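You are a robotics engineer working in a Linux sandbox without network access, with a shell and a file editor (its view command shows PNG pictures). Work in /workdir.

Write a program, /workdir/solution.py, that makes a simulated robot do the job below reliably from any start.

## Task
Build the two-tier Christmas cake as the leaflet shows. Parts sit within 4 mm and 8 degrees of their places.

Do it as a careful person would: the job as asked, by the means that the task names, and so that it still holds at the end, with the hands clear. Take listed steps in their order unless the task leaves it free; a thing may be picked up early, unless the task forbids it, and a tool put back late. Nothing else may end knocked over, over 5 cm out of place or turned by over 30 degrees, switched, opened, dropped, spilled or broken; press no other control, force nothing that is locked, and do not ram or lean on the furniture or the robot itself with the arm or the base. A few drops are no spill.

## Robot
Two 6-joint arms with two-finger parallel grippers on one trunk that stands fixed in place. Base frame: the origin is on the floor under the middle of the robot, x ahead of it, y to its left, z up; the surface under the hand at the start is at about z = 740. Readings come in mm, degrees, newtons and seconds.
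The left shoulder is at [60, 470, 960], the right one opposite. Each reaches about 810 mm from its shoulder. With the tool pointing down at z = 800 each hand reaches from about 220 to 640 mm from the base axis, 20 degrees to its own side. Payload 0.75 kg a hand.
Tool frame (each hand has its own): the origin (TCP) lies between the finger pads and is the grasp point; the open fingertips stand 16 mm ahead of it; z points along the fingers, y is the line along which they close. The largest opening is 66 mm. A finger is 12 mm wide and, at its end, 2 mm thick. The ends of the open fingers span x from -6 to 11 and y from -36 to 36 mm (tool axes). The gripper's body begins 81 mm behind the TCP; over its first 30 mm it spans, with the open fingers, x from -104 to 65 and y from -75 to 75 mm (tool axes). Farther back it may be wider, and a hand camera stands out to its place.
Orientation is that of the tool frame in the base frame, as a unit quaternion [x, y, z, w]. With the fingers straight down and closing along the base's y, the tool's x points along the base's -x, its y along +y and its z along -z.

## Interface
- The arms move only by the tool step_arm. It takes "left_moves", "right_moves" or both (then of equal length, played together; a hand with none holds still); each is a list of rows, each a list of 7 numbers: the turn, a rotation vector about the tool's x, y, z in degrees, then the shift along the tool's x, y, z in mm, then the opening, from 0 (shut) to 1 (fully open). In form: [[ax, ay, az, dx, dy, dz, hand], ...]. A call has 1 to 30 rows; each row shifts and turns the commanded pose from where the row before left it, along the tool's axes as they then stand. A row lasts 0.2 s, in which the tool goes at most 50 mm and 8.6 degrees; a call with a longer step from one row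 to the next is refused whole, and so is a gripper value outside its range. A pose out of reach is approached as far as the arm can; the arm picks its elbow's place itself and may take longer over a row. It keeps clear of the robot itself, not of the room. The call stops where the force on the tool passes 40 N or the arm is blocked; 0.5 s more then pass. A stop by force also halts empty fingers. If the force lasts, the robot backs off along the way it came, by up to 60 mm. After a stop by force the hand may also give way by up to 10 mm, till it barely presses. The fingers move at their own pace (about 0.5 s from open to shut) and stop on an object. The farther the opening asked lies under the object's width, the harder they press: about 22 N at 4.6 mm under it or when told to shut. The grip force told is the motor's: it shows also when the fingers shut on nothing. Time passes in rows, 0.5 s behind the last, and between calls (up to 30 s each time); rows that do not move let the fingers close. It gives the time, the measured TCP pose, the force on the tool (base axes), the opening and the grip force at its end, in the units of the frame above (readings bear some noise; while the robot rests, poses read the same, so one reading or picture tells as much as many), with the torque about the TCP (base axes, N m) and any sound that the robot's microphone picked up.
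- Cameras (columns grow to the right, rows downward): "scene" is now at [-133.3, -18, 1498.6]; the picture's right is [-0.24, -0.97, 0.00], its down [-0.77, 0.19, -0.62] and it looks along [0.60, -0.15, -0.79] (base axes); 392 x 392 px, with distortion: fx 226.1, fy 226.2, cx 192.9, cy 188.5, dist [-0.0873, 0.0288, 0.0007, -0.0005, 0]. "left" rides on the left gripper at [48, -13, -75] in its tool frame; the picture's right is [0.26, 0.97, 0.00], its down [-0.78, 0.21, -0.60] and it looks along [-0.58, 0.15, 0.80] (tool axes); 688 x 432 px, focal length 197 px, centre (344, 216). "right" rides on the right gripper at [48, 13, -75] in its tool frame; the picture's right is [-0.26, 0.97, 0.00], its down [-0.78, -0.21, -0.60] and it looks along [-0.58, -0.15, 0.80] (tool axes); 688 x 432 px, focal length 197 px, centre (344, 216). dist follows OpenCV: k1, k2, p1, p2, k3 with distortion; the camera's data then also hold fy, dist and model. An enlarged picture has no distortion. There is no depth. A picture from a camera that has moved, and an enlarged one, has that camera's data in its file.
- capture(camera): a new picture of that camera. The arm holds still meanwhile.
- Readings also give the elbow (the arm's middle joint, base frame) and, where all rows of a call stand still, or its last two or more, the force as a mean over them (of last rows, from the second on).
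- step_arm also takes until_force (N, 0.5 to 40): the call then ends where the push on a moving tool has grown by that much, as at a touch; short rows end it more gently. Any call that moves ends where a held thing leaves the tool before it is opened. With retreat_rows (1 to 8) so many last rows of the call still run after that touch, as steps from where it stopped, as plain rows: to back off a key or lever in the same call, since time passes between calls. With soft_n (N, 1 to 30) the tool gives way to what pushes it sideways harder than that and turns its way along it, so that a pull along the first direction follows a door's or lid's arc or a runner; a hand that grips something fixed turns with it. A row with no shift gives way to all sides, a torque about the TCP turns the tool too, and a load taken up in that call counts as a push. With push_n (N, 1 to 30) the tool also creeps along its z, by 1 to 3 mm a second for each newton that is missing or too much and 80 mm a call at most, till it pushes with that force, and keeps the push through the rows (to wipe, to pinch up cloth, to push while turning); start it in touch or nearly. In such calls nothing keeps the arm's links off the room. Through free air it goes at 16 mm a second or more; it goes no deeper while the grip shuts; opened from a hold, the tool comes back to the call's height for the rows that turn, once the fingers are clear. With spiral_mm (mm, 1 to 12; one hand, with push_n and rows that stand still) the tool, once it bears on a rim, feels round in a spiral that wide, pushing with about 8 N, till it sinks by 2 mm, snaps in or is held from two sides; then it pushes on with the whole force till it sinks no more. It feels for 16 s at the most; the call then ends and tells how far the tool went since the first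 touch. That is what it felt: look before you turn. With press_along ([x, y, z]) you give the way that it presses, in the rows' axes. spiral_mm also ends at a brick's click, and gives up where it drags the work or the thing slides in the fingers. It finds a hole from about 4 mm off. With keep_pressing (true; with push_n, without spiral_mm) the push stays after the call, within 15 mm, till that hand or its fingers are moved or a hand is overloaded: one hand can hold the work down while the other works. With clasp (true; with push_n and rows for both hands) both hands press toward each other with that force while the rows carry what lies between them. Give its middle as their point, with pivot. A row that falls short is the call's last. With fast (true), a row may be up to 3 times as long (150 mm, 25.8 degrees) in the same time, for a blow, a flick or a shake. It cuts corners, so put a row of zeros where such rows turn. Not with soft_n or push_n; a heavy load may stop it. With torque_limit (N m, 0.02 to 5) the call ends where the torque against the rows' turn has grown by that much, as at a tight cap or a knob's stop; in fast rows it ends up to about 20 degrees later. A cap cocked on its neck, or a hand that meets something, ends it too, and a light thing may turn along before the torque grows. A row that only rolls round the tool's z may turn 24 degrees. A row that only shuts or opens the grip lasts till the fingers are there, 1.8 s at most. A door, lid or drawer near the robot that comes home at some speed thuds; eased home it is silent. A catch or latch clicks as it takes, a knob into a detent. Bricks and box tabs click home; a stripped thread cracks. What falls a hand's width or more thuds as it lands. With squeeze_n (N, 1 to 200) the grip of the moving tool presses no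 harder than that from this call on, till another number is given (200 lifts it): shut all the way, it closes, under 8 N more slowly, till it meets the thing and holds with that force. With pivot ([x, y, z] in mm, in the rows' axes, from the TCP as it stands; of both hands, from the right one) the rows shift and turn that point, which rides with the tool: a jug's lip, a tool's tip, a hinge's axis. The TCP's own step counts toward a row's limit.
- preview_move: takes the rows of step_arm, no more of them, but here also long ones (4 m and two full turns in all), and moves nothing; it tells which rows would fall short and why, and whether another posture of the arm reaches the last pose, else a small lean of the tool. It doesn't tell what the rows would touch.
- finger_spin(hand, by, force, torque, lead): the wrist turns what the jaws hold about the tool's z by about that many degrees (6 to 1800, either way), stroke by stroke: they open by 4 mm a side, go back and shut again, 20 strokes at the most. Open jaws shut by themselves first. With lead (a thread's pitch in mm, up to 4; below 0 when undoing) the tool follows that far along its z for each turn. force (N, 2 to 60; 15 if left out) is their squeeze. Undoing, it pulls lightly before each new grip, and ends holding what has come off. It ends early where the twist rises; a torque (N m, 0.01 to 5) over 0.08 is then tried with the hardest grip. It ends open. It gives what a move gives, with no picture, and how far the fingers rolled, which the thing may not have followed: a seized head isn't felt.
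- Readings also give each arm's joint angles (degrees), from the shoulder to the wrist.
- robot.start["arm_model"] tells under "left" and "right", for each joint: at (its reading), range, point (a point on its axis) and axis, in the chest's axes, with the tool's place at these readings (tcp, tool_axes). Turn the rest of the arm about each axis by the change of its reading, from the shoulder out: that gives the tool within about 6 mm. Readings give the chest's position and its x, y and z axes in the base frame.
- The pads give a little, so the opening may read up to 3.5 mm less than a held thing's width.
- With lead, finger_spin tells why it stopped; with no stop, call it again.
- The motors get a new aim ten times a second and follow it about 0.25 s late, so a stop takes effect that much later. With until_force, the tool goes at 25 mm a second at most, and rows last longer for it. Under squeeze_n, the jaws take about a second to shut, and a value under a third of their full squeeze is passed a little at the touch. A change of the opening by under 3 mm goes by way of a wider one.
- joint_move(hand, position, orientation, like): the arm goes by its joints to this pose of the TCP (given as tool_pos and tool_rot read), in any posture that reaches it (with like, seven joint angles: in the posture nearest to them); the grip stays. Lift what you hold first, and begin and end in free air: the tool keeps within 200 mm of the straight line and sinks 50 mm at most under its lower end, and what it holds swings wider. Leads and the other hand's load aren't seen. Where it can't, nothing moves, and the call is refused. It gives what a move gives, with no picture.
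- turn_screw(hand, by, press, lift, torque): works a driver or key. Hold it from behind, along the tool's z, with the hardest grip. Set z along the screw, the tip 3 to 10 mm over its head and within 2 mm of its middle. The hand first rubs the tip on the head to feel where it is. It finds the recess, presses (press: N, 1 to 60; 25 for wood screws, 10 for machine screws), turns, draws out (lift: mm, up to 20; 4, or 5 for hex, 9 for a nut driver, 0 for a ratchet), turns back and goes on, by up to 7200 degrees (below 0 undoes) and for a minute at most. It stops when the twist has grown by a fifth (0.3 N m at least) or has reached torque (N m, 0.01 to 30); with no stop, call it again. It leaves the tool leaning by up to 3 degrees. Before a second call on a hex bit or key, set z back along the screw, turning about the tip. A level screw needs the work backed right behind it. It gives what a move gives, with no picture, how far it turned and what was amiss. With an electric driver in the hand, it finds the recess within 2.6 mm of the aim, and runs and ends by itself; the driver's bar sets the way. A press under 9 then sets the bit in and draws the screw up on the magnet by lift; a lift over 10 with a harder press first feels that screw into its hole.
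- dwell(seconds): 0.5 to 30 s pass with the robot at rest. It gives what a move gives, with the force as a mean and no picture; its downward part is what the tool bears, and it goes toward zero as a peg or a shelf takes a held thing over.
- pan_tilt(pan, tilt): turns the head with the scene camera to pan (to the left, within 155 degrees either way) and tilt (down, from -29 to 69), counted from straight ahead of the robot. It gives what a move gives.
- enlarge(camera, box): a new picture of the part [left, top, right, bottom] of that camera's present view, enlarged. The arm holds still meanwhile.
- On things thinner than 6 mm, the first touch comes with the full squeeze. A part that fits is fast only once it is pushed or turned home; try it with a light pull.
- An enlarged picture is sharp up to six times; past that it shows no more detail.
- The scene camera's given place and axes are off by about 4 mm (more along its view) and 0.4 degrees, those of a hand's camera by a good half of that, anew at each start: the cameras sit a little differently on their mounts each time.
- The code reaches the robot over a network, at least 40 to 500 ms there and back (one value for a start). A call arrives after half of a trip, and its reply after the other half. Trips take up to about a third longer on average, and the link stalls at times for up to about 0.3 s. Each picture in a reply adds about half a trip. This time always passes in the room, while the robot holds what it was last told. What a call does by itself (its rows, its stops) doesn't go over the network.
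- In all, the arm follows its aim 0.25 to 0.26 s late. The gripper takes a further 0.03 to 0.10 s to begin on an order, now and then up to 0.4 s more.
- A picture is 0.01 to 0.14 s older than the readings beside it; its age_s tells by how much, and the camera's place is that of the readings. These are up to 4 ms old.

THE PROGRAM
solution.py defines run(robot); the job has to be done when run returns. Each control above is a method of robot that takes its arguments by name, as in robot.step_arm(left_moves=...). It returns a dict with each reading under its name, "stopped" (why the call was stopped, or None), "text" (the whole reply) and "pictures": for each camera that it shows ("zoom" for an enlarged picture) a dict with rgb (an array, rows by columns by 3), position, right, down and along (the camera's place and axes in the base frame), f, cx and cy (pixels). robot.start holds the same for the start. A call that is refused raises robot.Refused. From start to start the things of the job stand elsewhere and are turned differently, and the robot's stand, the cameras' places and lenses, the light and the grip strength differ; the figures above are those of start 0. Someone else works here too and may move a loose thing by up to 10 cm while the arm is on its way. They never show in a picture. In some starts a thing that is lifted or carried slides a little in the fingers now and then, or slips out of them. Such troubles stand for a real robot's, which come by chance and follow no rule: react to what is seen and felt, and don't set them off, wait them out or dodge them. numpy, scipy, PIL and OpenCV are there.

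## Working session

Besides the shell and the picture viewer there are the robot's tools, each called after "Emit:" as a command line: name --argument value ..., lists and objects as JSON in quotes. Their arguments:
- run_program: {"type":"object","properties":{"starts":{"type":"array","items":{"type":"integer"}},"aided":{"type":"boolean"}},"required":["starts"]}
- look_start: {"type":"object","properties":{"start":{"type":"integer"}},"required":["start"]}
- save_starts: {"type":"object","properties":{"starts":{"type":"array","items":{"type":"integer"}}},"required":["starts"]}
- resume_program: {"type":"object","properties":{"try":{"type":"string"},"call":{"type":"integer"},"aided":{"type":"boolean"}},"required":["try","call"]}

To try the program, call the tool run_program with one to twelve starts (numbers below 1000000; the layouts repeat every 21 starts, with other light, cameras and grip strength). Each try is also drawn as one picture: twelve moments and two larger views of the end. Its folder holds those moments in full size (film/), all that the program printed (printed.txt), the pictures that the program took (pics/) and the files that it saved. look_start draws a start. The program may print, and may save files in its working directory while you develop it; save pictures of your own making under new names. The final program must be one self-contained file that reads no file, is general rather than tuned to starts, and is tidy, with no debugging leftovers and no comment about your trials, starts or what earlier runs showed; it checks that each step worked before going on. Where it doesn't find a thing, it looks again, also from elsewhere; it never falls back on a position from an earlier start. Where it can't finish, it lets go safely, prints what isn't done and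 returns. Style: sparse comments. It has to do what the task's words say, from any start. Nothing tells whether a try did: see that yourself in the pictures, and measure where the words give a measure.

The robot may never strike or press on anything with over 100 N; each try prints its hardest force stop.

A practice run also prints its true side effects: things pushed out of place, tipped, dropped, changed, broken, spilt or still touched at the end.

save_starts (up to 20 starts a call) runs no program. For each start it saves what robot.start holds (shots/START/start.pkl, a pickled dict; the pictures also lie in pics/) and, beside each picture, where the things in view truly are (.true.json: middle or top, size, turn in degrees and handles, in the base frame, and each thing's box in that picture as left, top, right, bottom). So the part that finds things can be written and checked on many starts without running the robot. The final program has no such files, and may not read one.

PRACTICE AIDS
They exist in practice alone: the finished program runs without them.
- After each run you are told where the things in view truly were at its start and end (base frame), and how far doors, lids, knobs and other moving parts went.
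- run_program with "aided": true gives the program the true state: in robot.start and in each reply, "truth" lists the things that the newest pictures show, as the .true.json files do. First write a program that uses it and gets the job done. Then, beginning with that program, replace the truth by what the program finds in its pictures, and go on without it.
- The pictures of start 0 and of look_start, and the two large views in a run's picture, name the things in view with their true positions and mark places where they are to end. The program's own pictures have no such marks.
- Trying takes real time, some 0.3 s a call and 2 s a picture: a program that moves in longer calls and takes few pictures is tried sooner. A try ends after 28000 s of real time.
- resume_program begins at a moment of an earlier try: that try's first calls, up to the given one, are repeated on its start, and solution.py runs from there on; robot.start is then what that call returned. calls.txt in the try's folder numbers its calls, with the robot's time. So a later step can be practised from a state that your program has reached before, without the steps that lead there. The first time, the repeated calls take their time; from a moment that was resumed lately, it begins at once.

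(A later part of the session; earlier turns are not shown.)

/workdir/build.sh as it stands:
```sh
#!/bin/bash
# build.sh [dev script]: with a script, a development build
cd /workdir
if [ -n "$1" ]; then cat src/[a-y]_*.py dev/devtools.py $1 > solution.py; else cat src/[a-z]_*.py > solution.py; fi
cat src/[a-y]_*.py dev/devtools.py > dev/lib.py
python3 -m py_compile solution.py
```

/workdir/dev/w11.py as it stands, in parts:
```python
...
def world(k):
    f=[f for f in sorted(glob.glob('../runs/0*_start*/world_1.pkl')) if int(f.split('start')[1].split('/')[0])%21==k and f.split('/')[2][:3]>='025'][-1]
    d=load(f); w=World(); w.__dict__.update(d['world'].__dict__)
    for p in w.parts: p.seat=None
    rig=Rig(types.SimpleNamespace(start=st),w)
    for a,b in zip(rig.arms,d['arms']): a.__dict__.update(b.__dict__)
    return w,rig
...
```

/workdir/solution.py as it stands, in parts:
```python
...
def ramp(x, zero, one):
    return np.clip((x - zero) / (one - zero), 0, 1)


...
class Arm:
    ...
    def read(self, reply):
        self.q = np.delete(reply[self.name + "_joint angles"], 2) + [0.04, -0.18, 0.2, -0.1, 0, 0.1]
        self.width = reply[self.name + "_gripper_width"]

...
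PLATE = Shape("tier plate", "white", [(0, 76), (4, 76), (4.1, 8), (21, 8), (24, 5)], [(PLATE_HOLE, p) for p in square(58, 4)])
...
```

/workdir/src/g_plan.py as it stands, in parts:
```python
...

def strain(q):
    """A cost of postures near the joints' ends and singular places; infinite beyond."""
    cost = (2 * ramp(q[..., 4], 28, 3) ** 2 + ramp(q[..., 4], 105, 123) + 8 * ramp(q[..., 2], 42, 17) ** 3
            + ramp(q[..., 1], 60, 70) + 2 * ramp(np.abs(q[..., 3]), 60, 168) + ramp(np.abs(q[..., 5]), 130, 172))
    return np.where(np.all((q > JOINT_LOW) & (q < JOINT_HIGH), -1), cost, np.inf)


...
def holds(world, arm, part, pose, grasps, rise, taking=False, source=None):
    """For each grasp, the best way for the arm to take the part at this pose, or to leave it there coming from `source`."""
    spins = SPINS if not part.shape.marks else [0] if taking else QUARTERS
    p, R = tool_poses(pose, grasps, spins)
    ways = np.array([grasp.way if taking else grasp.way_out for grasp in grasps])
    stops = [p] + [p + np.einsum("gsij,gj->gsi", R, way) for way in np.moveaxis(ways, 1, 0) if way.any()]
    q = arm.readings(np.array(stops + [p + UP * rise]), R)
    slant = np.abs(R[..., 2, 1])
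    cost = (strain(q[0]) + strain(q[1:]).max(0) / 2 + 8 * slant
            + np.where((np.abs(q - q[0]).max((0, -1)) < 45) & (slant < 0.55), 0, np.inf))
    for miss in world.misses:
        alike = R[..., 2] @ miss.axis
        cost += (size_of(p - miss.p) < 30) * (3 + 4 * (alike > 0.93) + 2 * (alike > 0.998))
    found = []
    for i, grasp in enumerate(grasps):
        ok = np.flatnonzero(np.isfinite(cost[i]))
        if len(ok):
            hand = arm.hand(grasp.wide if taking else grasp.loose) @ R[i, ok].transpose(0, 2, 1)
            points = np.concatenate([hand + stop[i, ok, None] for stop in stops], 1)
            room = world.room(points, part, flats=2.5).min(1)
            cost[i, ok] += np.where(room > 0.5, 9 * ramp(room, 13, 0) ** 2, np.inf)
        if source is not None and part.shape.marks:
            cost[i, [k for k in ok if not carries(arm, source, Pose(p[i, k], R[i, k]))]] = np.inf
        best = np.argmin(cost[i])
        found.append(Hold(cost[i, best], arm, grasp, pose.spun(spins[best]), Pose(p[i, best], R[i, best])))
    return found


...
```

```bash
cd /workdir; cp -r src src_v2; python - <<'P'
p='src/g_plan.py'
s=open(p).read()
old="""    for miss in world.misses:
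"""
new="""    if part.shape.marks:  # Levelling a wide part takes spare reach.
        cost += 8 * ramp(q[..., 2].min(0), 48, 17) ** 1.5
    for miss in world.misses:
"""
assert s.count(old)==1
open(p,'w').write(s.replace(old,new))
P
cd dev; (time python w11.py 2,5,8,10,15,0,1) 2>&1 | tail -12; cd ..; ./build.sh; cd dev; (time python w11.py 0,1,2,3,4,5,6,7,8,9,10,11,12,13,14,15,16,17,18,19,20) 2>&1 | tail -26; cp ../final_v2.py ../solution.py
```

```text
 2 | r lean   0 c 0.0 (take 0.0 put 0.0) q2 [82, 43, 37] q4 [55, 85, 91] | r lean -48 c 3.6 (take 2.5 put 1.1) q2 [96, 66, 64] q4 [80, 57, 60]
 5 | r lean   0 c 0.0 (take 0.0 put 0.0) q2 [101, 44, 38] q4 [46, 84, 90] | r lean -48 c 1.1 (take 0.0 put 1.1) q2 [106, 65, 62] q4 [57, 61, 64]
 8 | r lean   0 c 0.1 (take 0.0 put 0.1) q2 [121, 41, 34] q4 [40, 90, 96] | r lean -48 c 1.1 (take 0.0 put 1.1) q2 [91, 75, 73] q4 [83, 41, 43]
10 | r lean  20 c 0.3 (take 0.0 put 0.0) q2 [124, 42, 36] q4 [35, 63, 69] | r lean -48 c 1.7 (take 0.6 put 1.1) q2 [52, 47, 44] q4 [99, 42, 45]
15 | r lean   0 c 0.3 (take 0.0 put 0.3) q2 [100, 39, 32] q4 [46, 86, 93] | r lean -48 c 1.8 (take 0.7 put 1.1) q2 [110, 61, 59] q4 [44, 62, 64]
 0 | r lean   0 c 0.0 (take 0.0 put 0.0) q2 [118, 65, 62] q4 [37, 74, 79] | r lean -48 c 1.1 (take 0.0 put 1.1) q2 [78, 89, 87] q4 [94, 40, 43]
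 1 | r lean  20 c 0.3 (take 0.0 put 0.0) q2 [109, 57, 53] q4 [30, 58, 63] | r lean -48 c 3.4 (take 2.3 put 1.1) q2 [106, 50, 48] q4 [24, 59, 62]

real	0m3.411s
user	0m3.525s
sys	0m0.076s
 0 | r lean   0 c 0.0 (take 0.0 put 0.0) q2 [118, 65, 62] q4 [37, 74, 79] | r lean -48 c 1.1 (take 0.0 put 1.1) q2 [78, 89, 87] q4 [94, 40, 43]
Traceback (most recent call last):
  File "/workdir/dev/w11.py", line 26, in <module>
    P=Planner(rig,seat); c,part,h=P.pick(w.of(seat.shape)); put,=P.to_seat(h.arm,part,[h.grasp],h.tool)
                                                                           ^^^^^
AttributeError: 'NoneType' object has no attribute 'arm'

real	0m1.191s
user	0m1.337s
sys	0m0.052s
```

```bash
cd /workdir; ls runs | grep -E "start(120|15|36|57|78|99)$"; for d in runs/031_start120; do cat $d/printed.txt | head -40; done; ls runs/032_start120; grep -n -i -E "plate" runs/032_start120/log.txt | head -30
```

```text
020_start15
027_start36
031_start120
032_start120
trying again: the left arm cannot reach a place
trying again: no way to bring the dowel to its place
trying again: no way to bring the dowel to its place
trying again: a pillar is not where it was
trying again: the right arm cannot reach a place
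trying again: no free way for the right arm
trying again: no free way for the right arm
trying again: a tier plate is not where it was
trying again: a tier plate is not where it was
trying again: a tier plate is not where it was
trying again: a tier plate is not where it was
trying again: a tier plate is not where it was
trying again: a tier plate is not where it was
stopping: a tier plate could not be put in its place
not in place: 1 tier plate, 1 small cake, 4 candle, 4 fir
calls.txt
ck_0060.pkl
ck_0123.pkl
ck_0178.pkl
ck_0238.pkl
ck_0293.pkl
ck_0346.pkl
ck_0407.pkl
ck_0460.pkl
ck_0498.pkl
ck_0553.pkl
ck_0611.pkl
ck_0665.pkl
ck_0704.pkl
ck_0746.pkl
ck_0792.pkl
ck_0829.pkl
ck_0877.pkl
ck_0920.pkl
ck_0970.pkl
ck_1034.pkl
ck_1077.pkl
ck_1158.pkl
film
film.png
fit_0001.pkl
fit_0002.pkl
fit_0003.pkl
fit_0004.pkl
fit_0005.pkl
fit_0006.pkl
fit_0007.pkl
fit_0008.pkl
fit_0009.pkl
fit_0010.pkl
fit_0011.pkl
fit_0012.pkl
fit_0013.pkl
fit_0014.pkl
fit_0015.pkl
fit_0016.pkl
fit_0017.pkl
fit_0018.pkl
fit_0019.pkl
fit_0020.pkl
fit_0021.pkl
fit_0022.pkl
fit_0023.pkl
fit_0024.pkl
fit_0025.pkl
fit_0026.pkl
fit_0027.pkl
fit_0028.pkl
fit_0029.pkl
fit_0030.pkl
fit_0031.pkl
fit_0032.pkl
fit_0033.pkl
fit_0034.pkl
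fit_0035.pkl
fit_0036.pkl
fit_0037.pkl
fit_0038.pkl
fit_0039.pkl
fit_0040.pkl
fit_0041.pkl
fit_0042.pkl
fit_0043.pkl
fit_0044.pkl
fit_0045.pkl
fit_0046.pkl
fit_0047.pkl
fit_0048.pkl
fit_0049.pkl
fit_0050.pkl
fit_0051.pkl
fit_0052.pkl
fit_0053.pkl
fit_0054.pkl
fit_0055.pkl
fit_0056.pkl
fit_0057.pkl
fit_0058.pkl
fit_0059.pkl
fit_0060.pkl
fit_0061.pkl
fit_0062.pkl
fit_0063.pkl
fit_0064.pkl
fit_0065.pkl
fit_0066.pkl
fit_0067.pkl
fit_0068.pkl
fit_0069.pkl
fit_0070.pkl
fit_0071.pkl
fit_0072.pkl
fit_0073.pkl
fit_0074.pkl
fit_0075.pkl
fit_0076.pkl
fit_0077.pkl
fit_0078.pkl
fit_0079.pkl
fit_0080.pkl
fit_0081.pkl
fit_0082.pkl
fit_0083.pkl
fit_0084.pkl
fit_0085.pkl
fit_0086.pkl
fit_0087.pkl
fit_0088.pkl
fit_0089.pkl
fit_0090.pkl
fit_0091.pkl
fit_0092.pkl
fit_0093.pkl
fit_0094.pkl
fit_0095.pkl
fit_0096.pkl
fit_0097.pkl
fit_0098.pkl
fit_0099.pkl
fit_0100.pkl
fit_0101.pkl
fit_0102.pkl
fit_0103.pkl
fit_0104.pkl
fit_0105.pkl
fit_0106.pkl
fit_0107.pkl
fit_0108.pkl
fit_0109.pkl
fit_0110.pkl
fit_0111.pkl
fit_0112.pkl
fit_0113.pkl
fit_0114.pkl
fit_0115.pkl
fit_0116.pkl
fit_0117.pkl
fit_0118.pkl
fit_0119.pkl
fit_0120.pkl
fit_0121.pkl
fit_0122.pkl
fit_0123.pkl
fit_0124.pkl
fit_0125.pkl
fit_0126.pkl
fit_0127.pkl
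fit_0128.pkl
fit_0129.pkl
fit_0130.pkl
fit_0131.pkl
fit_0132.pkl
fit_0133.pkl
fit_0134.pkl
fit_0135.pkl
fit_0136.pkl
fit_0137.pkl
fit_0138.pkl
fit_0139.pkl
fit_0140.pkl
fit_0141.pkl
fit_0142.pkl
fit_0143.pkl
fit_0144.pkl
fit_0145.pkl
fit_0146.pkl
fit_0147.pkl
fit_0148.pkl
fit_0149.pkl
fit_0150.pkl
fit_0151.pkl
fit_0152.pkl
fit_0153.pkl
fit_0154.pkl
fit_0155.pkl
fit_0156.pkl
fit_0157.pkl
fit_0158.pkl
fit_0159.pkl
fit_0160.pkl
fit_0161.pkl
fit_0162.pkl
fit_0163.pkl
fit_0164.pkl
fit_0165.pkl
fit_0166.pkl
fit_0167.pkl
fit_0168.pkl
fit_0169.pkl
fit_0170.pkl
fit_0171.pkl
fit_0172.pkl
fit_0173.pkl
fit_0174.pkl
fit_0175.pkl
fit_0176.pkl
fit_0177.pkl
fit_0178.pkl
fit_0179.pkl
fit_0180.pkl
fit_0181.pkl
fit_0182.pkl
fit_0183.pkl
fit_0184.pkl
fit_0185.pkl
fit_0186.pkl
fit_0187.pkl
fit_0188.pkl
fit_0189.pkl
fit_0190.pkl
fit_0191.pkl
fit_0192.pkl
fit_0193.pkl
fit_0194.pkl
fit_0195.pkl
fit_0196.pkl
fit_0197.pkl
fit_0198.pkl
fit_0199.pkl
fit_0200.pkl
fit_0201.pkl
fit_0202.pkl
fit_0203.pkl
fit_0204.pkl
fit_0205.pkl
fit_0206.pkl
fit_0207.pkl
fit_0208.pkl
fit_0209.pkl
fit_0210.pkl
fit_0211.pkl
fit_0212.pkl
fit_0213.pkl
fit_0214.pkl
fit_0215.pkl
fit_0216.pkl
fit_0217.pkl
fit_0218.pkl
fit_0219.pkl
fit_0220.pkl
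fit_0221.pkl
fit_0222.pkl
fit_0223.pkl
fit_0224.pkl
fit_0225.pkl
fit_0226.pkl
fit_0227.pkl
fit_0228.pkl
fit_0229.pkl
fit_0230.pkl
fit_0231.pkl
fit_0232.pkl
fit_0233.pkl
fit_0234.pkl
fit_0235.pkl
fit_0236.pkl
fit_0237.pkl
fit_0238.pkl
fit_0239.pkl
fit_0240.pkl
fit_0241.pkl
fit_0242.pkl
fit_0243.pkl
fit_0244.pkl
fit_0245.pkl
fit_0246.pkl
fit_0247.pkl
fit_0248.pkl
fit_0249.pkl
fit_0250.pkl
fit_0251.pkl
fit_0252.pkl
fit_0253.pkl
fit_0254.pkl
fit_0255.pkl
fit_0256.pkl
fit_0257.pkl
fit_0258.pkl
fit_0259.pkl
fit_0260.pkl
fit_0261.pkl
fit_0262.pkl
fit_0263.pkl
fit_0264.pkl
fit_0265.pkl
fit_0266.pkl
fit_0267.pkl
fit_0268.pkl
fit_0269.pkl
fit_0270.pkl
fit_0271.pkl
fit_0272.pkl
fit_0273.pkl
fit_0274.pkl
fit_0275.pkl
fit_0276.pkl
fit_0277.pkl
fit_0278.pkl
fit_0279.pkl
fit_0280.pkl
fit_0281.pkl
fit_0282.pkl
fit_0283.pkl
fit_0284.pkl
fit_0285.pkl
fit_0286.pkl
fit_0287.pkl
fit_0288.pkl
fit_0289.pkl
fit_0290.pkl
fit_0291.pkl
fit_0292.pkl
fit_0293.pkl
fit_0294.pkl
fit_0295.pkl
fit_0296.pkl
fit_0297.pkl
fit_0298.pkl
fit_0299.pkl
fit_0300.pkl
fit_0301.pkl
fit_0302.pkl
fit_0303.pkl
fit_0304.pkl
fit_0305.pkl
fit_0306.pkl
fit_0307.pkl
fit_0308.pkl
fit_0309.pkl
fit_0310.pkl
fit_0311.pkl
fit_0312.pkl
fit_0313.pkl
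fit_0314.pkl
fit_0315.pkl
fit_0316.pkl
fit_0317.pkl
fit_0318.pkl
fit_0319.pkl
fit_0320.pkl
fit_0321.pkl
fit_0322.pkl
fit_0323.pkl
fit_0324.pkl
fit_0325.pkl
fit_0326.pkl
fit_0327.pkl
fit_0328.pkl
fit_0329.pkl
fit_0330.pkl
fit_0331.pkl
fit_0332.pkl
fit_0333.pkl
fit_0334.pkl
fit_0335.pkl
fit_0336.pkl
fit_0337.pkl
fit_0338.pkl
fit_0339.pkl
fit_0340.pkl
fit_0341.pkl
fit_0342.pkl
fit_0343.pkl
fit_0344.pkl
fit_0345.pkl
fit_0346.pkl
fit_0347.pkl
fit_0348.pkl
fit_0349.pkl
fit_0350.pkl
fit_0351.pkl
fit_0352.pkl
fit_0353.pkl
fit_0354.pkl
fit_0355.pkl
fit_0356.pkl
fit_0357.pkl
fit_0358.pkl
fit_0359.pkl
fit_0360.pkl
fit_0361.pkl
fit_0362.pkl
fit_0363.pkl
fit_0364.pkl
fit_0365.pkl
fit_0366.pkl
fit_0367.pkl
fit_0368.pkl
fit_0369.pkl
fit_0370.pkl
fit_0371.pkl
fit_0372.pkl
fit_0373.pkl
fit_0374.pkl
fit_0375.pkl
fit_0376.pkl
fit_0377.pkl
fit_0378.pkl
fit_0379.pkl
fit_0380.pkl
fit_0381.pkl
fit_0382.pkl
fit_0383.pkl
fit_0384.pkl
fit_0385.pkl
fit_0386.pkl
fit_0387.pkl
fit_0388.pkl
fit_0389.pkl
fit_0390.pkl
fit_0391.pkl
fit_0392.pkl
fit_0393.pkl
fit_0394.pkl
fit_0395.pkl
fit_0396.pkl
fit_0397.pkl
fit_0398.pkl
fit_0399.pkl
fit_0400.pkl
fit_0401.pkl
fit_0402.pkl
fit_0403.pkl
fit_0404.pkl
fit_0405.pkl
fit_0406.pkl
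fit_0407.pkl
fit_0408.pkl
fit_0409.pkl
fit_0410.pkl
fit_0411.pkl
fit_0412.pkl
fit_0413.pkl
fit_0414.pkl
fit_0415.pkl
fit_0416.pkl
fit_0417.pkl
fit_0418.pkl
fit_0419.pkl
fit_0420.pkl
fit_0421.pkl
fit_0422.pkl
fit_0423.pkl
fit_0424.pkl
fit_0425.pkl
fit_0426.pkl
fit_0427.pkl
fit_0428.pkl
fit_0429.pkl
fit_0430.pkl
fit_0431.pkl
fit_0432.pkl
fit_0433.pkl
fit_0434.pkl
fit_0435.pkl
fit_0436.pkl
fit_0437.pkl
fit_0438.pkl
fit_0439.pkl
fit_0440.pkl
fit_0441.pkl
fit_0442.pkl
fit_0443.pkl
fit_0444.pkl
fit_0445.pkl
fit_0446.pkl
fit_0447.pkl
fit_0448.pkl
fit_0449.pkl
fit_0450.pkl
fit_0451.pkl
fit_0452.pkl
fit_0453.pkl
fit_0454.pkl
fit_0455.pkl
fit_0456.pkl
fit_0457.pkl
fit_0458.pkl
fit_0459.pkl
fit_0460.pkl
fit_0461.pkl
fit_0462.pkl
fit_0463.pkl
fit_0464.pkl
fit_0465.pkl
fit_0466.pkl
fit_0467.pkl
fit_0468.pkl
fit_0469.pkl
fit_0470.pkl
fit_0471.pkl
fit_0472.pkl
fit_0473.pkl
fit_0474.pkl
fit_0475.pkl
fit_0476.pkl
fit_0477.pkl
fit_0478.pkl
fit_0479.pkl
fit_0480.pkl
fit_0481.pkl
fit_0482.pkl
fit_0483.pkl
fit_0484.pkl
fit_0485.pkl
fit_0486.pkl
fit_0487.pkl
fit_0488.pkl
fit_0489.pkl
fit_0490.pkl
fit_0491.pkl
fit_0492.pkl
fit_0493.pkl
fit_0494.pkl
fit_0495.pkl
fit_0496.pkl
fit_0497.pkl
fit_0498.pkl
fit_0499.pkl
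fit_0500.pkl
fit_0501.pkl
fit_0502.pkl
fit_0503.pkl
fit_0504.pkl
fit_0505.pkl
fit_0506.pkl
fit_0507.pkl
fit_0508.pkl
fit_0509.pkl
fit_0510.pkl
fit_0511.pkl
fit_0512.pkl
fit_0513.pkl
fit_0514.pkl
fit_0515.pkl
fit_0516.pkl
fit_0517.pkl
fit_0518.pkl
fit_0519.pkl
fit_0520.pkl
fit_0521.pkl
fit_0522.pkl
fit_0523.pkl
fit_0524.pkl
fit_0525.pkl
fit_0526.pkl
fit_0527.pkl
fit_0528.pkl
fit_0529.pkl
fit_0530.pkl
fit_0531.pkl
fit_0532.pkl
fit_0533.pkl
fit_0534.pkl
fit_0535.pkl
fit_0536.pkl
fit_0537.pkl
fit_0538.pkl
fit_0539.pkl
fit_0540.pkl
fit_0541.pkl
fit_0542.pkl
fit_0543.pkl
fit_0544.pkl
fit_0545.pkl
fit_0546.pkl
fit_0547.pkl
fit_0548.pkl
fit_0549.pkl
fit_0550.pkl
fit_0551.pkl
fit_0552.pkl
fit_0553.pkl
fit_0554.pkl
fit_0555.pkl
fit_0556.pkl
fit_0557.pkl
fit_0558.pkl
fit_0559.pkl
fit_0560.pkl
fit_0561.pkl
fit_0562.pkl
fit_0563.pkl
fit_0564.pkl
fit_0565.pkl
fit_0566.pkl
fit_0567.pkl
fit_0568.pkl
fit_0569.pkl
fit_0570.pkl
fit_0571.pkl
fit_0572.pkl
fit_0573.pkl
fit_0574.pkl
fit_0575.pkl
fit_0576.pkl
fit_0577.pkl
fit_0578.pkl
fit_0579.pkl
fit_0580.pkl
fit_0581.pkl
fit_0582.pkl
fit_0583.pkl
fit_0584.pkl
fit_0585.pkl
fit_0586.pkl
fit_0587.pkl
fit_0588.pkl
fit_0589.pkl
fit_0590.pkl
fit_0591.pkl
fit_0592.pkl
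fit_0593.pkl
fit_0594.pkl
fit_0595.pkl
fit_0596.pkl
fit_0597.pkl
fit_0598.pkl
fit_0599.pkl
fit_0600.pkl
fit_0601.pkl
fit_0602.pkl
fit_0603.pkl
fit_0604.pkl
fit_0605.pkl
fit_0606.pkl
fit_0607.pkl
fit_0608.pkl
fit_0609.pkl
fit_0610.pkl
fit_0611.pkl
fit_0612.pkl
fit_0613.pkl
fit_0614.pkl
fit_0615.pkl
fit_0616.pkl
fit_0617.pkl
fit_0618.pkl
fit_0619.pkl
fit_0620.pkl
fit_0621.pkl
fit_0622.pkl
fit_0623.pkl
fit_0624.pkl
fit_0625.pkl
fit_0626.pkl
fit_0627.pkl
fit_0628.pkl
fit_0629.pkl
fit_0630.pkl
fit_0631.pkl
fit_0632.pkl
fit_0633.pkl
fit_0634.pkl
fit_0635.pkl
fit_0636.pkl
fit_0637.pkl
fit_0638.pkl
fit_0639.pkl
fit_0640.pkl
fit_0641.pkl
fit_0642.pkl
fit_0643.pkl
fit_0644.pkl
fit_0645.pkl
fit_0646.pkl
fit_0647.pkl
fit_0648.pkl
fit_0649.pkl
fit_0650.pkl
fit_0651.pkl
fit_0652.pkl
fit_0653.pkl
fit_0654.pkl
fit_0655.pkl
fit_0656.pkl
fit_0657.pkl
fit_0658.pkl
fit_0659.pkl
fit_0660.pkl
fit_0661.pkl
fit_0662.pkl
fit_0663.pkl
fit_0664.pkl
fit_0665.pkl
fit_0666.pkl
fit_0667.pkl
fit_0668.pkl
fit_0669.pkl
fit_0670.pkl
fit_0671.pkl
fit_0672.pkl
fit_0673.pkl
fit_0674.pkl
fit_0675.pkl
fit_0676.pkl
fit_0677.pkl
fit_0678.pkl
fit_0679.pkl
fit_0680.pkl
fit_0681.pkl
fit_0682.pkl
fit_0683.pkl
fit_0684.pkl
fit_0685.pkl
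fit_0686.pkl
fit_0687.pkl
fit_0688.pkl
fit_0689.pkl
fit_0690.pkl
fit_0691.pkl
fit_0692.pkl
fit_0693.pkl
fit_0694.pkl
fit_0695.pkl
fit_0696.pkl
fit_0697.pkl
fit_0698.pkl
fit_0699.pkl
fit_0700.pkl
fit_0701.pkl
fit_0702.pkl
fit_0703.pkl
fit_0704.pkl
fit_0705.pkl
fit_0706.pkl
fit_0707.pkl
fit_0708.pkl
fit_0709.pkl
fit_0710.pkl
fit_0711.pkl
fit_0712.pkl
fit_0713.pkl
fit_0714.pkl
fit_0715.pkl
fit_0716.pkl
fit_0717.pkl
fit_0718.pkl
fit_0719.pkl
fit_0720.pkl
fit_0721.pkl
fit_0722.pkl
fit_0723.pkl
fit_0724.pkl
fit_0725.pkl
fit_0726.pkl
fit_0727.pkl
fit_0728.pkl
fit_0729.pkl
fit_0730.pkl
fit_0731.pkl
fit_0732.pkl
fit_0733.pkl
fit_0734.pkl
fit_0735.pkl
fit_0736.pkl
fit_0737.pkl
fit_0738.pkl
fit_0739.pkl
fit_0740.pkl
fit_0741.pkl
fit_0742.pkl
fit_0743.pkl
fit_0744.pkl
fit_0745.pkl
fit_0746.pkl
fit_0747.pkl
fit_0748.pkl
fit_0749.pkl
fit_0750.pkl
fit_0751.pkl
fit_0752.pkl
fit_0753.pkl
fit_0754.pkl
fit_0755.pkl
fit_0756.pkl
fit_0757.pkl
fit_0758.pkl
fit_0759.pkl
fit_0760.pkl
fit_0761.pkl
fit_0762.pkl
fit_0763.pkl
fit_0764.pkl
fit_0765.pkl
fit_0766.pkl
fit_0767.pkl
fit_0768.pkl
fit_0769.pkl
fit_0770.pkl
fit_0771.pkl
fit_0772.pkl
fit_0773.pkl
fit_0774.pkl
fit_0775.pkl
fit_0776.pkl
fit_0777.pkl
fit_0778.pkl
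fit_0779.pkl
fit_0780.pkl
fit_0781.pkl
fit_0782.pkl
fit_0783.pkl
fit_0784.pkl
fit_0785.pkl
fit_0786.pkl
fit_0787.pkl
fit_0788.pkl
fit_0789.pkl
fit_0790.pkl
fit_0791.pkl
fit_0792.pkl
fit_0793.pkl
fit_0794.pkl
fit_0795.pkl
fit_0796.pkl
fit_0797.pkl
fit_0798.pkl
fit_0799.pkl
fit_0800.pkl
fit_0801.pkl
fit_0802.pkl
fit_0803.pkl
fit_0804.pkl
fit_0805.pkl
fit_0806.pkl
fit_0807.pkl
fit_0808.pkl
fit_0809.pkl
fit_0810.pkl
fit_0811.pkl
fit_0812.pkl
fit_0813.pkl
fit_0814.pkl
fit_0815.pkl
fit_0816.pkl
fit_0817.pkl
fit_0818.pkl
fit_0819.pkl
fit_0820.pkl
log.txt
pics
printed.txt
solution.py
view_0001.pkl
view_0002.pkl
view_0003.pkl
view_0004.pkl
view_0005.pkl
view_0006.pkl
view_0007.pkl
view_0008.pkl
view_0009.pkl
view_0010.pkl
view_0011.pkl
view_0012.pkl
view_0013.pkl
view_0014.pkl
view_0015.pkl
view_0016.pkl
view_0017.pkl
view_0018.pkl
view_0019.pkl
view_0020.pkl
view_0021.pkl
view_0022.pkl
view_0023.pkl
view_0024.pkl
view_0025.pkl
view_0026.pkl
view_0027.pkl
view_0028.pkl
view_0029.pkl
view_0030.pkl
view_0031.pkl
view_0032.pkl
view_0033.pkl
view_0034.pkl
view_0035.pkl
view_0036.pkl
view_0037.pkl
view_0038.pkl
view_0039.pkl
view_0040.pkl
view_0041.pkl
view_0042.pkl
view_0043.pkl
view_0044.pkl
view_0045.pkl
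view_0046.pkl
view_0047.pkl
view_0048.pkl
view_0049.pkl
view_0050.pkl
view_0051.pkl
view_0052.pkl
view_0053.pkl
view_0054.pkl
view_0055.pkl
view_0056.pkl
view_0057.pkl
view_0058.pkl
view_0059.pkl
view_0060.pkl
view_0061.pkl
view_0062.pkl
view_0063.pkl
view_0064.pkl
view_0065.pkl
view_0066.pkl
view_0067.pkl
view_0068.pkl
view_0069.pkl
view_0070.pkl
view_0071.pkl
view_0072.pkl
view_0073.pkl
view_0074.pkl
view_0075.pkl
view_0076.pkl
view_0077.pkl
view_0078.pkl
view_0079.pkl
view_0080.pkl
view_0081.pkl
view_0082.pkl
view_0083.pkl
view_0084.pkl
view_0085.pkl
view_0086.pkl
view_0087.pkl
view_0088.pkl
view_0089.pkl
view_0090.pkl
view_0091.pkl
view_0092.pkl
view_0093.pkl
view_0094.pkl
view_0095.pkl
view_0096.pkl
view_0097.pkl
view_0098.pkl
view_0099.pkl
view_0100.pkl
view_0101.pkl
view_0102.pkl
view_0103.pkl
view_0104.pkl
view_0105.pkl
view_0106.pkl
view_0107.pkl
view_0108.pkl
view_0109.pkl
view_0110.pkl
view_0111.pkl
view_0112.pkl
view_0113.pkl
view_0114.pkl
view_0115.pkl
view_0116.pkl
view_0117.pkl
view_0118.pkl
view_0119.pkl
view_0120.pkl
view_0121.pkl
view_0122.pkl
view_0123.pkl
view_0124.pkl
view_0125.pkl
view_0126.pkl
view_0127.pkl
view_0128.pkl
view_0129.pkl
view_0130.pkl
view_0131.pkl
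view_0132.pkl
view_0133.pkl
view_0134.pkl
view_0135.pkl
view_0136.pkl
view_0137.pkl
view_0138.pkl
view_0139.pkl
view_0140.pkl
view_0141.pkl
view_0142.pkl
view_0143.pkl
view_0144.pkl
view_0145.pkl
view_0146.pkl
view_0147.pkl
view_0148.pkl
view_0149.pkl
view_0150.pkl
view_0151.pkl
view_0152.pkl
view_0153.pkl
view_0154.pkl
view_0155.pkl
view_0156.pkl
view_0157.pkl
view_0158.pkl
view_0159.pkl
view_0160.pkl
view_0161.pkl
view_0162.pkl
view_0163.pkl
view_0164.pkl
view_0165.pkl
view_0166.pkl
view_0167.pkl
view_0168.pkl
view_0169.pkl
view_0170.pkl
view_0171.pkl
view_0172.pkl
view_0173.pkl
view_0174.pkl
view_0175.pkl
view_0176.pkl
view_0177.pkl
view_0178.pkl
view_0179.pkl
view_0180.pkl
view_0181.pkl
view_0182.pkl
view_0183.pkl
view_0184.pkl
view_0185.pkl
view_0186.pkl
view_0187.pkl
view_0188.pkl
view_0189.pkl
view_0190.pkl
view_0191.pkl
view_0192.pkl
view_0193.pkl
view_0194.pkl
view_0195.pkl
view_0196.pkl
view_0197.pkl
view_0198.pkl
view_0199.pkl
view_0200.pkl
view_0201.pkl
view_0202.pkl
view_0203.pkl
view_0204.pkl
view_0205.pkl
view_0206.pkl
view_0207.pkl
view_0208.pkl
view_0209.pkl
view_0210.pkl
view_0211.pkl
view_0212.pkl
view_0213.pkl
view_0214.pkl
view_0215.pkl
view_0216.pkl
view_0217.pkl
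view_0218.pkl
view_0219.pkl
view_0220.pkl
view_0221.pkl
view_0222.pkl
view_0223.pkl
view_0224.pkl
view_0225.pkl
view_0226.pkl
view_0227.pkl
view_0228.pkl
view_0229.pkl
view_0230.pkl
view_0231.pkl
view_0232.pkl
view_0233.pkl
view_0234.pkl
view_0235.pkl
view_0236.pkl
view_0237.pkl
view_0238.pkl
view_0239.pkl
view_0240.pkl
view_0241.pkl
view_0242.pkl
view_0243.pkl
view_0244.pkl
view_0245.pkl
view_0246.pkl
view_0247.pkl
view_0248.pkl
view_0249.pkl
view_0250.pkl
view_0251.pkl
view_0252.pkl
view_0253.pkl
view_0254.pkl
view_0255.pkl
view_0256.pkl
view_0257.pkl
view_0258.pkl
view_0259.pkl
view_0260.pkl
view_0261.pkl
view_0262.pkl
view_0263.pkl
view_0264.pkl
view_0265.pkl
view_0266.pkl
view_0267.pkl
view_0268.pkl
view_0269.pkl
view_0270.pkl
view_0271.pkl
view_0272.pkl
view_0273.pkl
view_0274.pkl
view_0275.pkl
view_0276.pkl
view_0277.pkl
view_0278.pkl
view_0279.pkl
view_0280.pkl
view_0281.pkl
view_0282.pkl
view_0283.pkl
view_0284.pkl
view_0285.pkl
view_0286.pkl
view_0287.pkl
view_0288.pkl
view_0289.pkl
view_0290.pkl
view_0291.pkl
view_0292.pkl
view_0293.pkl
view_0294.pkl
view_0295.pkl
view_0296.pkl
view_0297.pkl
view_0298.pkl
view_0299.pkl
view_0300.pkl
view_0301.pkl
view_0302.pkl
view_0303.pkl
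view_0304.pkl
view_0305.pkl
view_0306.pkl
view_0307.pkl
view_0308.pkl
view_0309.pkl
view_0310.pkl
view_0311.pkl
view_0312.pkl
view_0313.pkl
view_0314.pkl
view_0315.pkl
view_0316.pkl
view_0317.pkl
view_0318.pkl
view_0319.pkl
view_0320.pkl
view_0321.pkl
view_0322.pkl
view_0323.pkl
view_0324.pkl
view_0325.pkl
view_0326.pkl
view_0327.pkl
view_0328.pkl
view_0329.pkl
view_0330.pkl
view_0331.pkl
view_0332.pkl
view_0333.pkl
view_0334.pkl
view_0335.pkl
view_0336.pkl
view_0337.pkl
view_0338.pkl
view_0339.pkl
view_0340.pkl
view_0341.pkl
view_0342.pkl
view_0343.pkl
view_0344.pkl
view_0345.pkl
view_0346.pkl
view_0347.pkl
view_0348.pkl
view_0349.pkl
view_0350.pkl
view_0351.pkl
view_0352.pkl
view_0353.pkl
view_0354.pkl
view_0355.pkl
view_0356.pkl
view_0357.pkl
view_0358.pkl
view_0359.pkl
view_0360.pkl
view_0361.pkl
view_0362.pkl
view_0363.pkl
view_0364.pkl
view_0365.pkl
view_0366.pkl
view_0367.pkl
view_0368.pkl
view_0369.pkl
view_0370.pkl
view_0371.pkl
view_0372.pkl
view_0373.pkl
view_0374.pkl
view_0375.pkl
view_0376.pkl
view_0377.pkl
view_0378.pkl
view_0379.pkl
view_0380.pkl
view_0381.pkl
view_0382.pkl
view_0383.pkl
view_0384.pkl
view_0385.pkl
view_0386.pkl
view_0387.pkl
view_0388.pkl
view_0389.pkl
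view_0390.pkl
view_0391.pkl
view_0392.pkl
view_0393.pkl
view_0394.pkl
view_0395.pkl
view_0396.pkl
view_0397.pkl
view_0398.pkl
view_0399.pkl
view_0400.pkl
view_0401.pkl
view_0402.pkl
view_0403.pkl
view_0404.pkl
view_0405.pkl
view_0406.pkl
view_0407.pkl
view_0408.pkl
view_0409.pkl
view_0410.pkl
view_0411.pkl
view_0412.pkl
view_0413.pkl
view_0414.pkl
view_0415.pkl
view_0416.pkl
view_0417.pkl
view_0418.pkl
view_0419.pkl
view_0420.pkl
view_0421.pkl
view_0422.pkl
view_0423.pkl
view_0424.pkl
view_0425.pkl
view_0426.pkl
view_0427.pkl
view_0428.pkl
view_0429.pkl
view_0430.pkl
view_0431.pkl
view_0432.pkl
view_0433.pkl
view_0434.pkl
view_0435.pkl
view_0436.pkl
view_0437.pkl
view_0438.pkl
view_0439.pkl
view_0440.pkl
view_0441.pkl
view_0442.pkl
view_0443.pkl
view_0444.pkl
view_0445.pkl
view_0446.pkl
view_0447.pkl
view_0448.pkl
view_0449.pkl
view_0450.pkl
view_0451.pkl
view_0452.pkl
view_0453.pkl
view_0454.pkl
view_0455.pkl
view_0456.pkl
view_0457.pkl
view_0458.pkl
view_0459.pkl
view_0460.pkl
view_0461.pkl
view_0462.pkl
view_0463.pkl
view_0464.pkl
view_0465.pkl
view_0466.pkl
view_0467.pkl
view_0468.pkl
view_0469.pkl
view_0470.pkl
view_0471.pkl
view_0472.pkl
view_0473.pkl
view_0474.pkl
view_0475.pkl
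view_0476.pkl
view_0477.pkl
view_0478.pkl
view_0479.pkl
view_0480.pkl
view_0481.pkl
view_0482.pkl
view_0483.pkl
view_0484.pkl
view_0485.pkl
view_0486.pkl
view_0487.pkl
view_0488.pkl
view_0489.pkl
view_0490.pkl
view_0491.pkl
view_0492.pkl
view_0493.pkl
view_0494.pkl
view_0495.pkl
view_0496.pkl
view_0497.pkl
view_0498.pkl
view_0499.pkl
view_0500.pkl
view_0501.pkl
view_0502.pkl
view_0503.pkl
view_0504.pkl
view_0505.pkl
view_0506.pkl
view_0507.pkl
view_0508.pkl
view_0509.pkl
view_0510.pkl
view_0511.pkl
view_0512.pkl
view_0513.pkl
view_0514.pkl
view_0515.pkl
view_0516.pkl
view_0517.pkl
view_0518.pkl
view_0519.pkl
view_0520.pkl
view_0521.pkl
view_0522.pkl
view_0523.pkl
view_0524.pkl
view_0525.pkl
view_0526.pkl
view_0527.pkl
world_1.pkl
world_2.pkl
1:[  90] survey [('large cake', [511, -108, 778], 0), ('tier plate', [489, -418, 770], 0), ('small cake', [318, -135, 765], 0), ('dowel', [543, 212, 807], 0), ('dowel', [544, 56, 807], 0), ('dowel', [544, 108, 807], 0), ('dowel', [544, 160, 807], 0), ('candle', [331, 211, 777], 3), ('candle', [331, 159, 776], 3), ('candle', [334, 109, 776], 2), ('candle', [333, 55, 776], 2), ('fir', [288, -41, 762], 0), ('fir', [453, 267, 762], 0), ('fir', [508, 174, 780], 0), ('fir', [253, 150, 748], 109), ('pillar', [314, 283, 765], 0), ('pillar', [421, 210, 783], 0), ('pillar', [474, 56, 783], 0), ('pillar', [378, 125, 783], 0)]
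512:[ 689] take tier plate tilt 0 right h16 lean0 az27 c0.0 at [ 489. -418.  758.]
514:[ 706]    fit 340 tier plate [ 488.9 -418.2  758.3] d [ 0.2 -0.   0.1] rot [-0. -0. -0.] tilt 0.0 met [0.97 0.91]
516:[ 708]    fit 341 tier plate [ 488.7 -418.1  758.4] d [-0.2  0.1  0.1] rot [0. 0. 0.] tilt 0.0 met [0.98 0.89]
518:[ 712]    fit 342 tier plate (held) [ 489.5 -418.9  788.3] d [0.2 0.2 1.2] rot [ 0.1  0.  -0.2] tilt 0.1 met [0.87 0.8 ]
527:[ 732]    fit 348 tier plate (held) [ 512.  -108.   900.5] d [-0.2 -0.2  0.2] rot [-0.2  0.1 -0.1] tilt 0.4 met [0.88 0.83 0.49]
539:[ 737]    fit 358 tier plate (held) [ 512.1 -108.8  889.5] d [ 0.1 -0.   0.2] rot [-0.   0.   0.1] tilt 0.3 met [0.94 0.87 0.59]
551:[ 741]    fit 368 tier plate (held) [ 512.1 -108.   889.9] d [0.1 0.  0.1] rot [-0.  0. -0.] tilt 0.3 met [0.94 0.85 0.57]
562:[ 745]    fit 378 tier plate (held) [ 509.9 -107.4  875.8] d [ 0.2 -0.3  0.1] rot [ 0.3 -0.1 -0.1] tilt 0.4 met [0.97 0.83 0.79]
569:[ 748]    fit 384 tier plate (held) [ 510.6 -108.   868.3] d [-0.4  0.1 -0.3] rot [-0.   0.1 -0. ] tilt 0.1 met [0.96 0.85 0.85]
576:[ 751]    fit 390 tier plate (held) [ 511.5 -107.3  869.1] d [-0.5  0.  -0. ] rot [-0.4  0.6 -0. ] tilt 0.0 met [0.96 0.85 0.83]
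583:[ 754]    fit 396 tier plate (held) [ 512.  -106.7  867.3] d [-0.4 -0.6  0.3] rot [-0.7  0.9 -0.2] tilt 0.1 met [0.95 0.87 0.84]
591:[ 761]    fit 402 tier plate [ 512.  -106.6  867.3] d [1.  0.3 0.5] rot [ 0.2  0.2 -0.1] tilt 0.1 met [0.97 0.85 0.86]
592:[ 761]   stands True tier plate off [0.7 1.  1.3] tilt 0.1
614:[ 814]    fit 413 tier plate [ 512.  -106.6  867.3] d [ 0.1 -0.  -0. ] rot [-0.   0.   0.1] tilt 0.1 met [0.93  nan 0.81]
623:[ 819]    fit 420 tier plate [ 512.  -106.6  867.4] d [-0.   0.   0.1] rot [ 0.  0. -0.] tilt 0.1 met [0.92 0.9  0.81]
1114:[1538]    fit 745 tier plate [ 512.3 -106.6  867.5] d [ 0.6 -0.4  0.4] rot [ 0.   0.  -0.3] tilt 0.1 met [0.65 0.79]
1118:[1544]    fit 748 tier plate [ 512.4 -105.9  867.6] d [0.1 0.6 0.1] rot [-0.   0.  -0.5] tilt 0.1 met [0.69 0.71]
1122:[1546]    fit 751 tier plate [ 512.3 -106.   867.8] d [-0.1 -0.   0.2] rot [-0.  -0.  -0.4] tilt 0.1 met [0.68 0.7 ]
1126:[1549]    fit 754 tier plate [ 512.2 -106.1  868. ] d [-0.1 -0.1  0.2] rot [-0.   0.  -0.2] tilt 0.1 met [0.67 0.74]
1192:[1625]    fit 800 tier plate [ 512.3 -105.9  868.1] d [0.1 0.2 0.1] rot [-0.  -0.   0.1] tilt 0.1 met [0.71 0.75]
1231:[1685] end [('large cake', [511.5, -104.3, 777.8]), ('tier plate', [512.4, -102.8, 880.3]), ('small cake', [512.3, -104.8, 896.4]), ('dowel', [465.1, -68.2, 820.5]), ('dowel', [545.8, -57.4, 820.4]), ('dowel', [557.4, -139.6, 820.1]), ('dowel', [475.7, -150.0, 820.4]), ('candle', [495.6, -124.6, 937.3]), ('candle', [492.7, -87.7, 937.2]), ('candle', [532.9, -121.3, 937.3]), ('candle', [528.8, -84.6, 937.3]), ('fir', [548.8, -61.6, 893.4]), ('fir', [557.8, -142.6, 894.3]), ('fir', [475.8, -151.6, 894.0]), ('pillar', [474.9, -150.4, 841.2]), ('pillar', [465.8, -68.8, 841.1]), ('pillar', [546.5, -57.8, 841.5]), ('pillar',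 [558.1, -138.8, 841.1]), ('fir', [466.8, -70.7, 894.0])]
```

```bash
cd /workdir; cp src_v2/g_plan.py src/g_plan.py; python - <<'P'
p='src/g_plan.py'
s=open(p).read()
def rep(a,b):
    global s
    assert s.count(a)==1,a
    s=s.replace(a,b)
rep('''def strain(q):
    """A cost of postures near the joints' ends and singular places; infinite beyond."""
    cost = (2 * ramp(q[..., 4], 28, 3) ** 2 + ramp(q[..., 4], 105, 123) + 8 * ramp(q[..., 2], 42, 17) ** 3
''','''def strain(q, bend=42):
    """A cost of postures near the joints' ends and singular places, or with the elbow bent less than `bend`; infinite beyond."""
    cost = (2 * ramp(q[..., 4], 28, 3) ** 2 + ramp(q[..., 4], 105, 123) + 8 * ramp(q[..., 2], bend, 17) ** 3
''')
rep('''    slant = np.abs(R[..., 2, 1])
    cost = (strain(q[0]) + strain(q[1:]).max(0) / 2 + 8 * slant
''','''    slant = np.abs(R[..., 2, 1])
    bend = 70 if part.shape is PLATE else 42  # Levelling the plate takes spare reach.
    cost = (strain(q[0], bend) + strain(q[1:], bend).max(0) / 2 + 8 * slant
''')
open(p,'w').write(s)
P
./build.sh; cd dev; (time python w11.py 0,1,2,3,4,5,6,7,8,9,10,11,12,13,14,15,16,17,18,19,20) 2>&1 | tail -26; cp ../final_v2.py ../solution.py
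```

```text
 0 | r lean   0 c 0.0 (take 0.0 put 0.0) q2 [118, 67, 64] q4 [37, 73, 78] | r lean -48 c 1.1 (take 0.0 put 1.1) q2 [78, 89, 87] q4 [94, 40, 43]
 1 | r lean  20 c 0.5 (take 0.0 put 0.2) q2 [104, 58, 55] q4 [39, 57, 62] | r lean -48 c 3.4 (take 2.3 put 1.1) q2 [106, 50, 48] q4 [24, 59, 62]
 2 | r lean  20 c 0.3 (take 0.0 put 0.0) q2 [99, 74, 71] q4 [33, 50, 55] | r lean -48 c 3.6 (take 2.5 put 1.1) q2 [96, 66, 64] q4 [80, 57, 60]
 3 | r lean  20 c 0.3 (take 0.0 put 0.0) q2 [119, 71, 68] q4 [35, 52, 57] | r lean -48 c 1.1 (take 0.0 put 1.1) q2 [103, 63, 61] q4 [70, 59, 61]
 4 | r lean   0 c 0.2 (take 0.0 put 0.2) q2 [90, 57, 53] q4 [52, 80, 85] | r lean -48 c 1.1 (take 0.0 put 1.1) q2 [97, 76, 74] q4 [77, 56, 58]
 5 | r lean  20 c 0.3 (take 0.0 put 0.0) q2 [105, 72, 69] q4 [43, 53, 58] | r lean -48 c 1.1 (take 0.0 put 1.1) q2 [106, 65, 62] q4 [57, 61, 64]
 6 | r lean  20 c 0.3 (take 0.0 put 0.0) q2 [135, 77, 74] q4 [31, 53, 58] | r lean -48 c 1.1 (take 0.0 put 1.1) q2 [97, 84, 82] q4 [76, 29, 32]
 7 | r lean   0 c 0.0 (take 0.0 put 0.0) q2 [94, 75, 71] q4 [48, 69, 74] | r lean -48 c 1.1 (take 0.0 put 1.1) q2 [121, 87, 86] q4 [55, 55, 58]
 8 | r lean  20 c 0.3 (take 0.0 put 0.0) q2 [131, 73, 70] q4 [28, 54, 59] | r lean -48 c 1.1 (take 0.0 put 1.1) q2 [91, 75, 73] q4 [83, 41, 43]
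 9 | r lean  20 c 0.3 (take 0.0 put 0.0) q2 [139, 74, 71] q4 [31, 54, 59] | r lean -48 c 1.1 (take 0.0 put 1.1) q2 [100, 81, 80] q4 [70, 29, 32]
10 | r lean  30 c 1.1 (take 0.0 put 0.1) q2 [124, 61, 57] q4 [41, 43, 48] | r lean -48 c 1.7 (take 0.6 put 1.1) q2 [52, 47, 44] q4 [99, 42, 45]
11 | r lean   0 c 0.1 (take 0.0 put 0.1) q2 [131, 61, 57] q4 [32, 77, 82] | r lean -48 c 1.1 (take 0.0 put 1.1) q2 [75, 81, 79] q4 [96, 51, 54]
12 | r lean   0 c 0.2 (take 0.0 put 0.2) q2 [110, 58, 54] q4 [43, 79, 85] | r lean -48 c 1.1 (take 0.0 put 1.1) q2 [100, 86, 84] q4 [72, 34, 37]
13 | r lean  20 c 0.3 (take 0.0 put 0.0) q2 [105, 76, 73] q4 [30, 51, 56] | r lean -48 c 4.2 (take 3.1 put 1.1) q2 [84, 82, 80] q4 [81, 27, 30]
14 | r lean   0 c 0.1 (take 0.0 put 0.1) q2 [68, 62, 58] q4 [63, 77, 83] | r lean -48 c 1.1 (take 0.0 put 1.1) q2 [111, 49, 47] q4 [72, 101, 104]
15 | r lean  20 c 0.3 (take 0.0 put 0.0) q2 [106, 72, 68] q4 [40, 50, 55] | r lean -48 c 1.8 (take 0.7 put 1.1) q2 [110, 61, 59] q4 [44, 62, 64]
16 | r lean  20 c 0.3 (take 0.0 put 0.0) q2 [131, 75, 72] q4 [30, 53, 58] | r lean -48 c 3.7 (take 2.6 put 1.1) q2 [93, 67, 65] q4 [85, 63, 66]
17 | r lean   0 c 0.1 (take 0.0 put 0.1) q2 [104, 61, 57] q4 [45, 77, 83] | r lean -48 c 3.8 (take 0.2 put 3.6) q2 [73, 76, 74] q4 [96, 60, 63]
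18 | r lean  20 c 0.3 (take 0.0 put 0.0) q2 [106, 72, 69] q4 [28, 56, 61] | r lean -48 c 1.1 (take 0.1 put 1.1) q2 [91, 82, 80] q4 [79, 29, 31]
19 | r lean  20 c 0.3 (take 0.0 put 0.0) q2 [109, 67, 63] q4 [43, 56, 61] | r lean -48 c 1.1 (take 0.0 put 1.1) q2 [79, 65, 63] q4 [96, 50, 53]
20 | r lean  20 c 0.3 (take 0.0 put 0.0) q2 [109, 76, 73] q4 [28, 54, 59] | r lean -48 c 1.1 (take 0.0 put 1.1) q2 [109, 80, 78] q4 [65, 42, 44]

real	0m11.194s
user	0m11.304s
sys	0m0.084s
```

```bash
cd /workdir; grep -h "take tier plate" runs/0[23]*/log.txt | awk '{for(i=1;i<=NF;i++) if($i ~ /^lean/) print $i}' | sort | uniq -c; for f in $(grep -l -E "take tier plate.*lean-?(1|2|3)[0-9]" runs/02[5-9]*/log.txt runs/03*/log.txt); do echo $f $(grep -h "take tier plate" $f | cut -c1-80 | head -2) $(grep -h "stands .* tier plate" $f | head -2| cut -c8-80); done
```

```text
     42 lean0
      5 lean10
      5 lean20
      3 lean30
runs/025_start22/log.txt [ 672] take tier plate tilt 0 right h16 lean20 az-45 c0.0 at [ 503. -509. 758.] stands True tier plate off [1.1 0.2 1.2] tilt 0.3
runs/025_start24/log.txt [ 971] take tier plate tilt 0 right h16 lean10 az-49 c0.0 at [ 428. -554. 758.] stands True tier plate off [0.6 0.7 1.3] tilt 0.2
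runs/025_start31/log.txt [ 734] take tier plate tilt 0 right h16 lean20 az98 c0.0 at [ 382. -344. 758.] stands True tier plate off [-0.2 -0.3 1.3] tilt 0.2
runs/025_start40/log.txt [ 813] take tier plate tilt 0 right h16 lean10 az-22 c0.0 at [ 470. -490. 758.] stands True tier plate off [-0.7 -0.8 1. ] tilt 0.2
runs/026_start43/log.txt [ 945] take tier plate tilt 0 right h16 lean20 az-45 c0.0 at [ 502. -514. 758.] stands True tier plate off [-0.5 -0.3 1.1] tilt 0.2
runs/026_start52/log.txt [ 678] take tier plate tilt 0 right h16 lean20 az98 c0.0 at [ 382. -344. 758.] stands True tier plate off [-0.1 -0.4 1.1] tilt 0.3
runs/026_start97/log.txt [ 782] take tier plate tilt 0 right h16 lean0 az-2 c0.0 at [ 527. -476. 758.] [ 856] take tier plate tilt 0 right h17 lean30 az51 c0.0 at [ 532. -389. 758.] stands True tier plate off [-0.6 -1.1 0.9] tilt 0.2
runs/027_start45/log.txt [ 994] take tier plate tilt 0 right h16 lean10 az-99 c0.0 at [ 427. -556. 758.] stands True tier plate off [1. 0.8 1.1] tilt 0.2
runs/027_start61/log.txt [ 807] take tier plate tilt 0 right h16 lean10 az-12 c0.0 at [ 472. -490. 758.] stands True tier plate off [-0.7 -0.6 1.2] tilt 0.1
runs/030_start106/log.txt [ 792] take tier plate tilt 0 right h16 lean20 az-46 c0.0 at [ 501. -512. 758.] stands True tier plate off [-0.4 -0. 1.1] tilt 0.2
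runs/030_start108/log.txt [ 902] take tier plate tilt 0 right h16 lean10 az-89 c0.0 at [ 429. -556. 758.] stands True tier plate off [-1. 0.2 1.4] tilt 0.2
```

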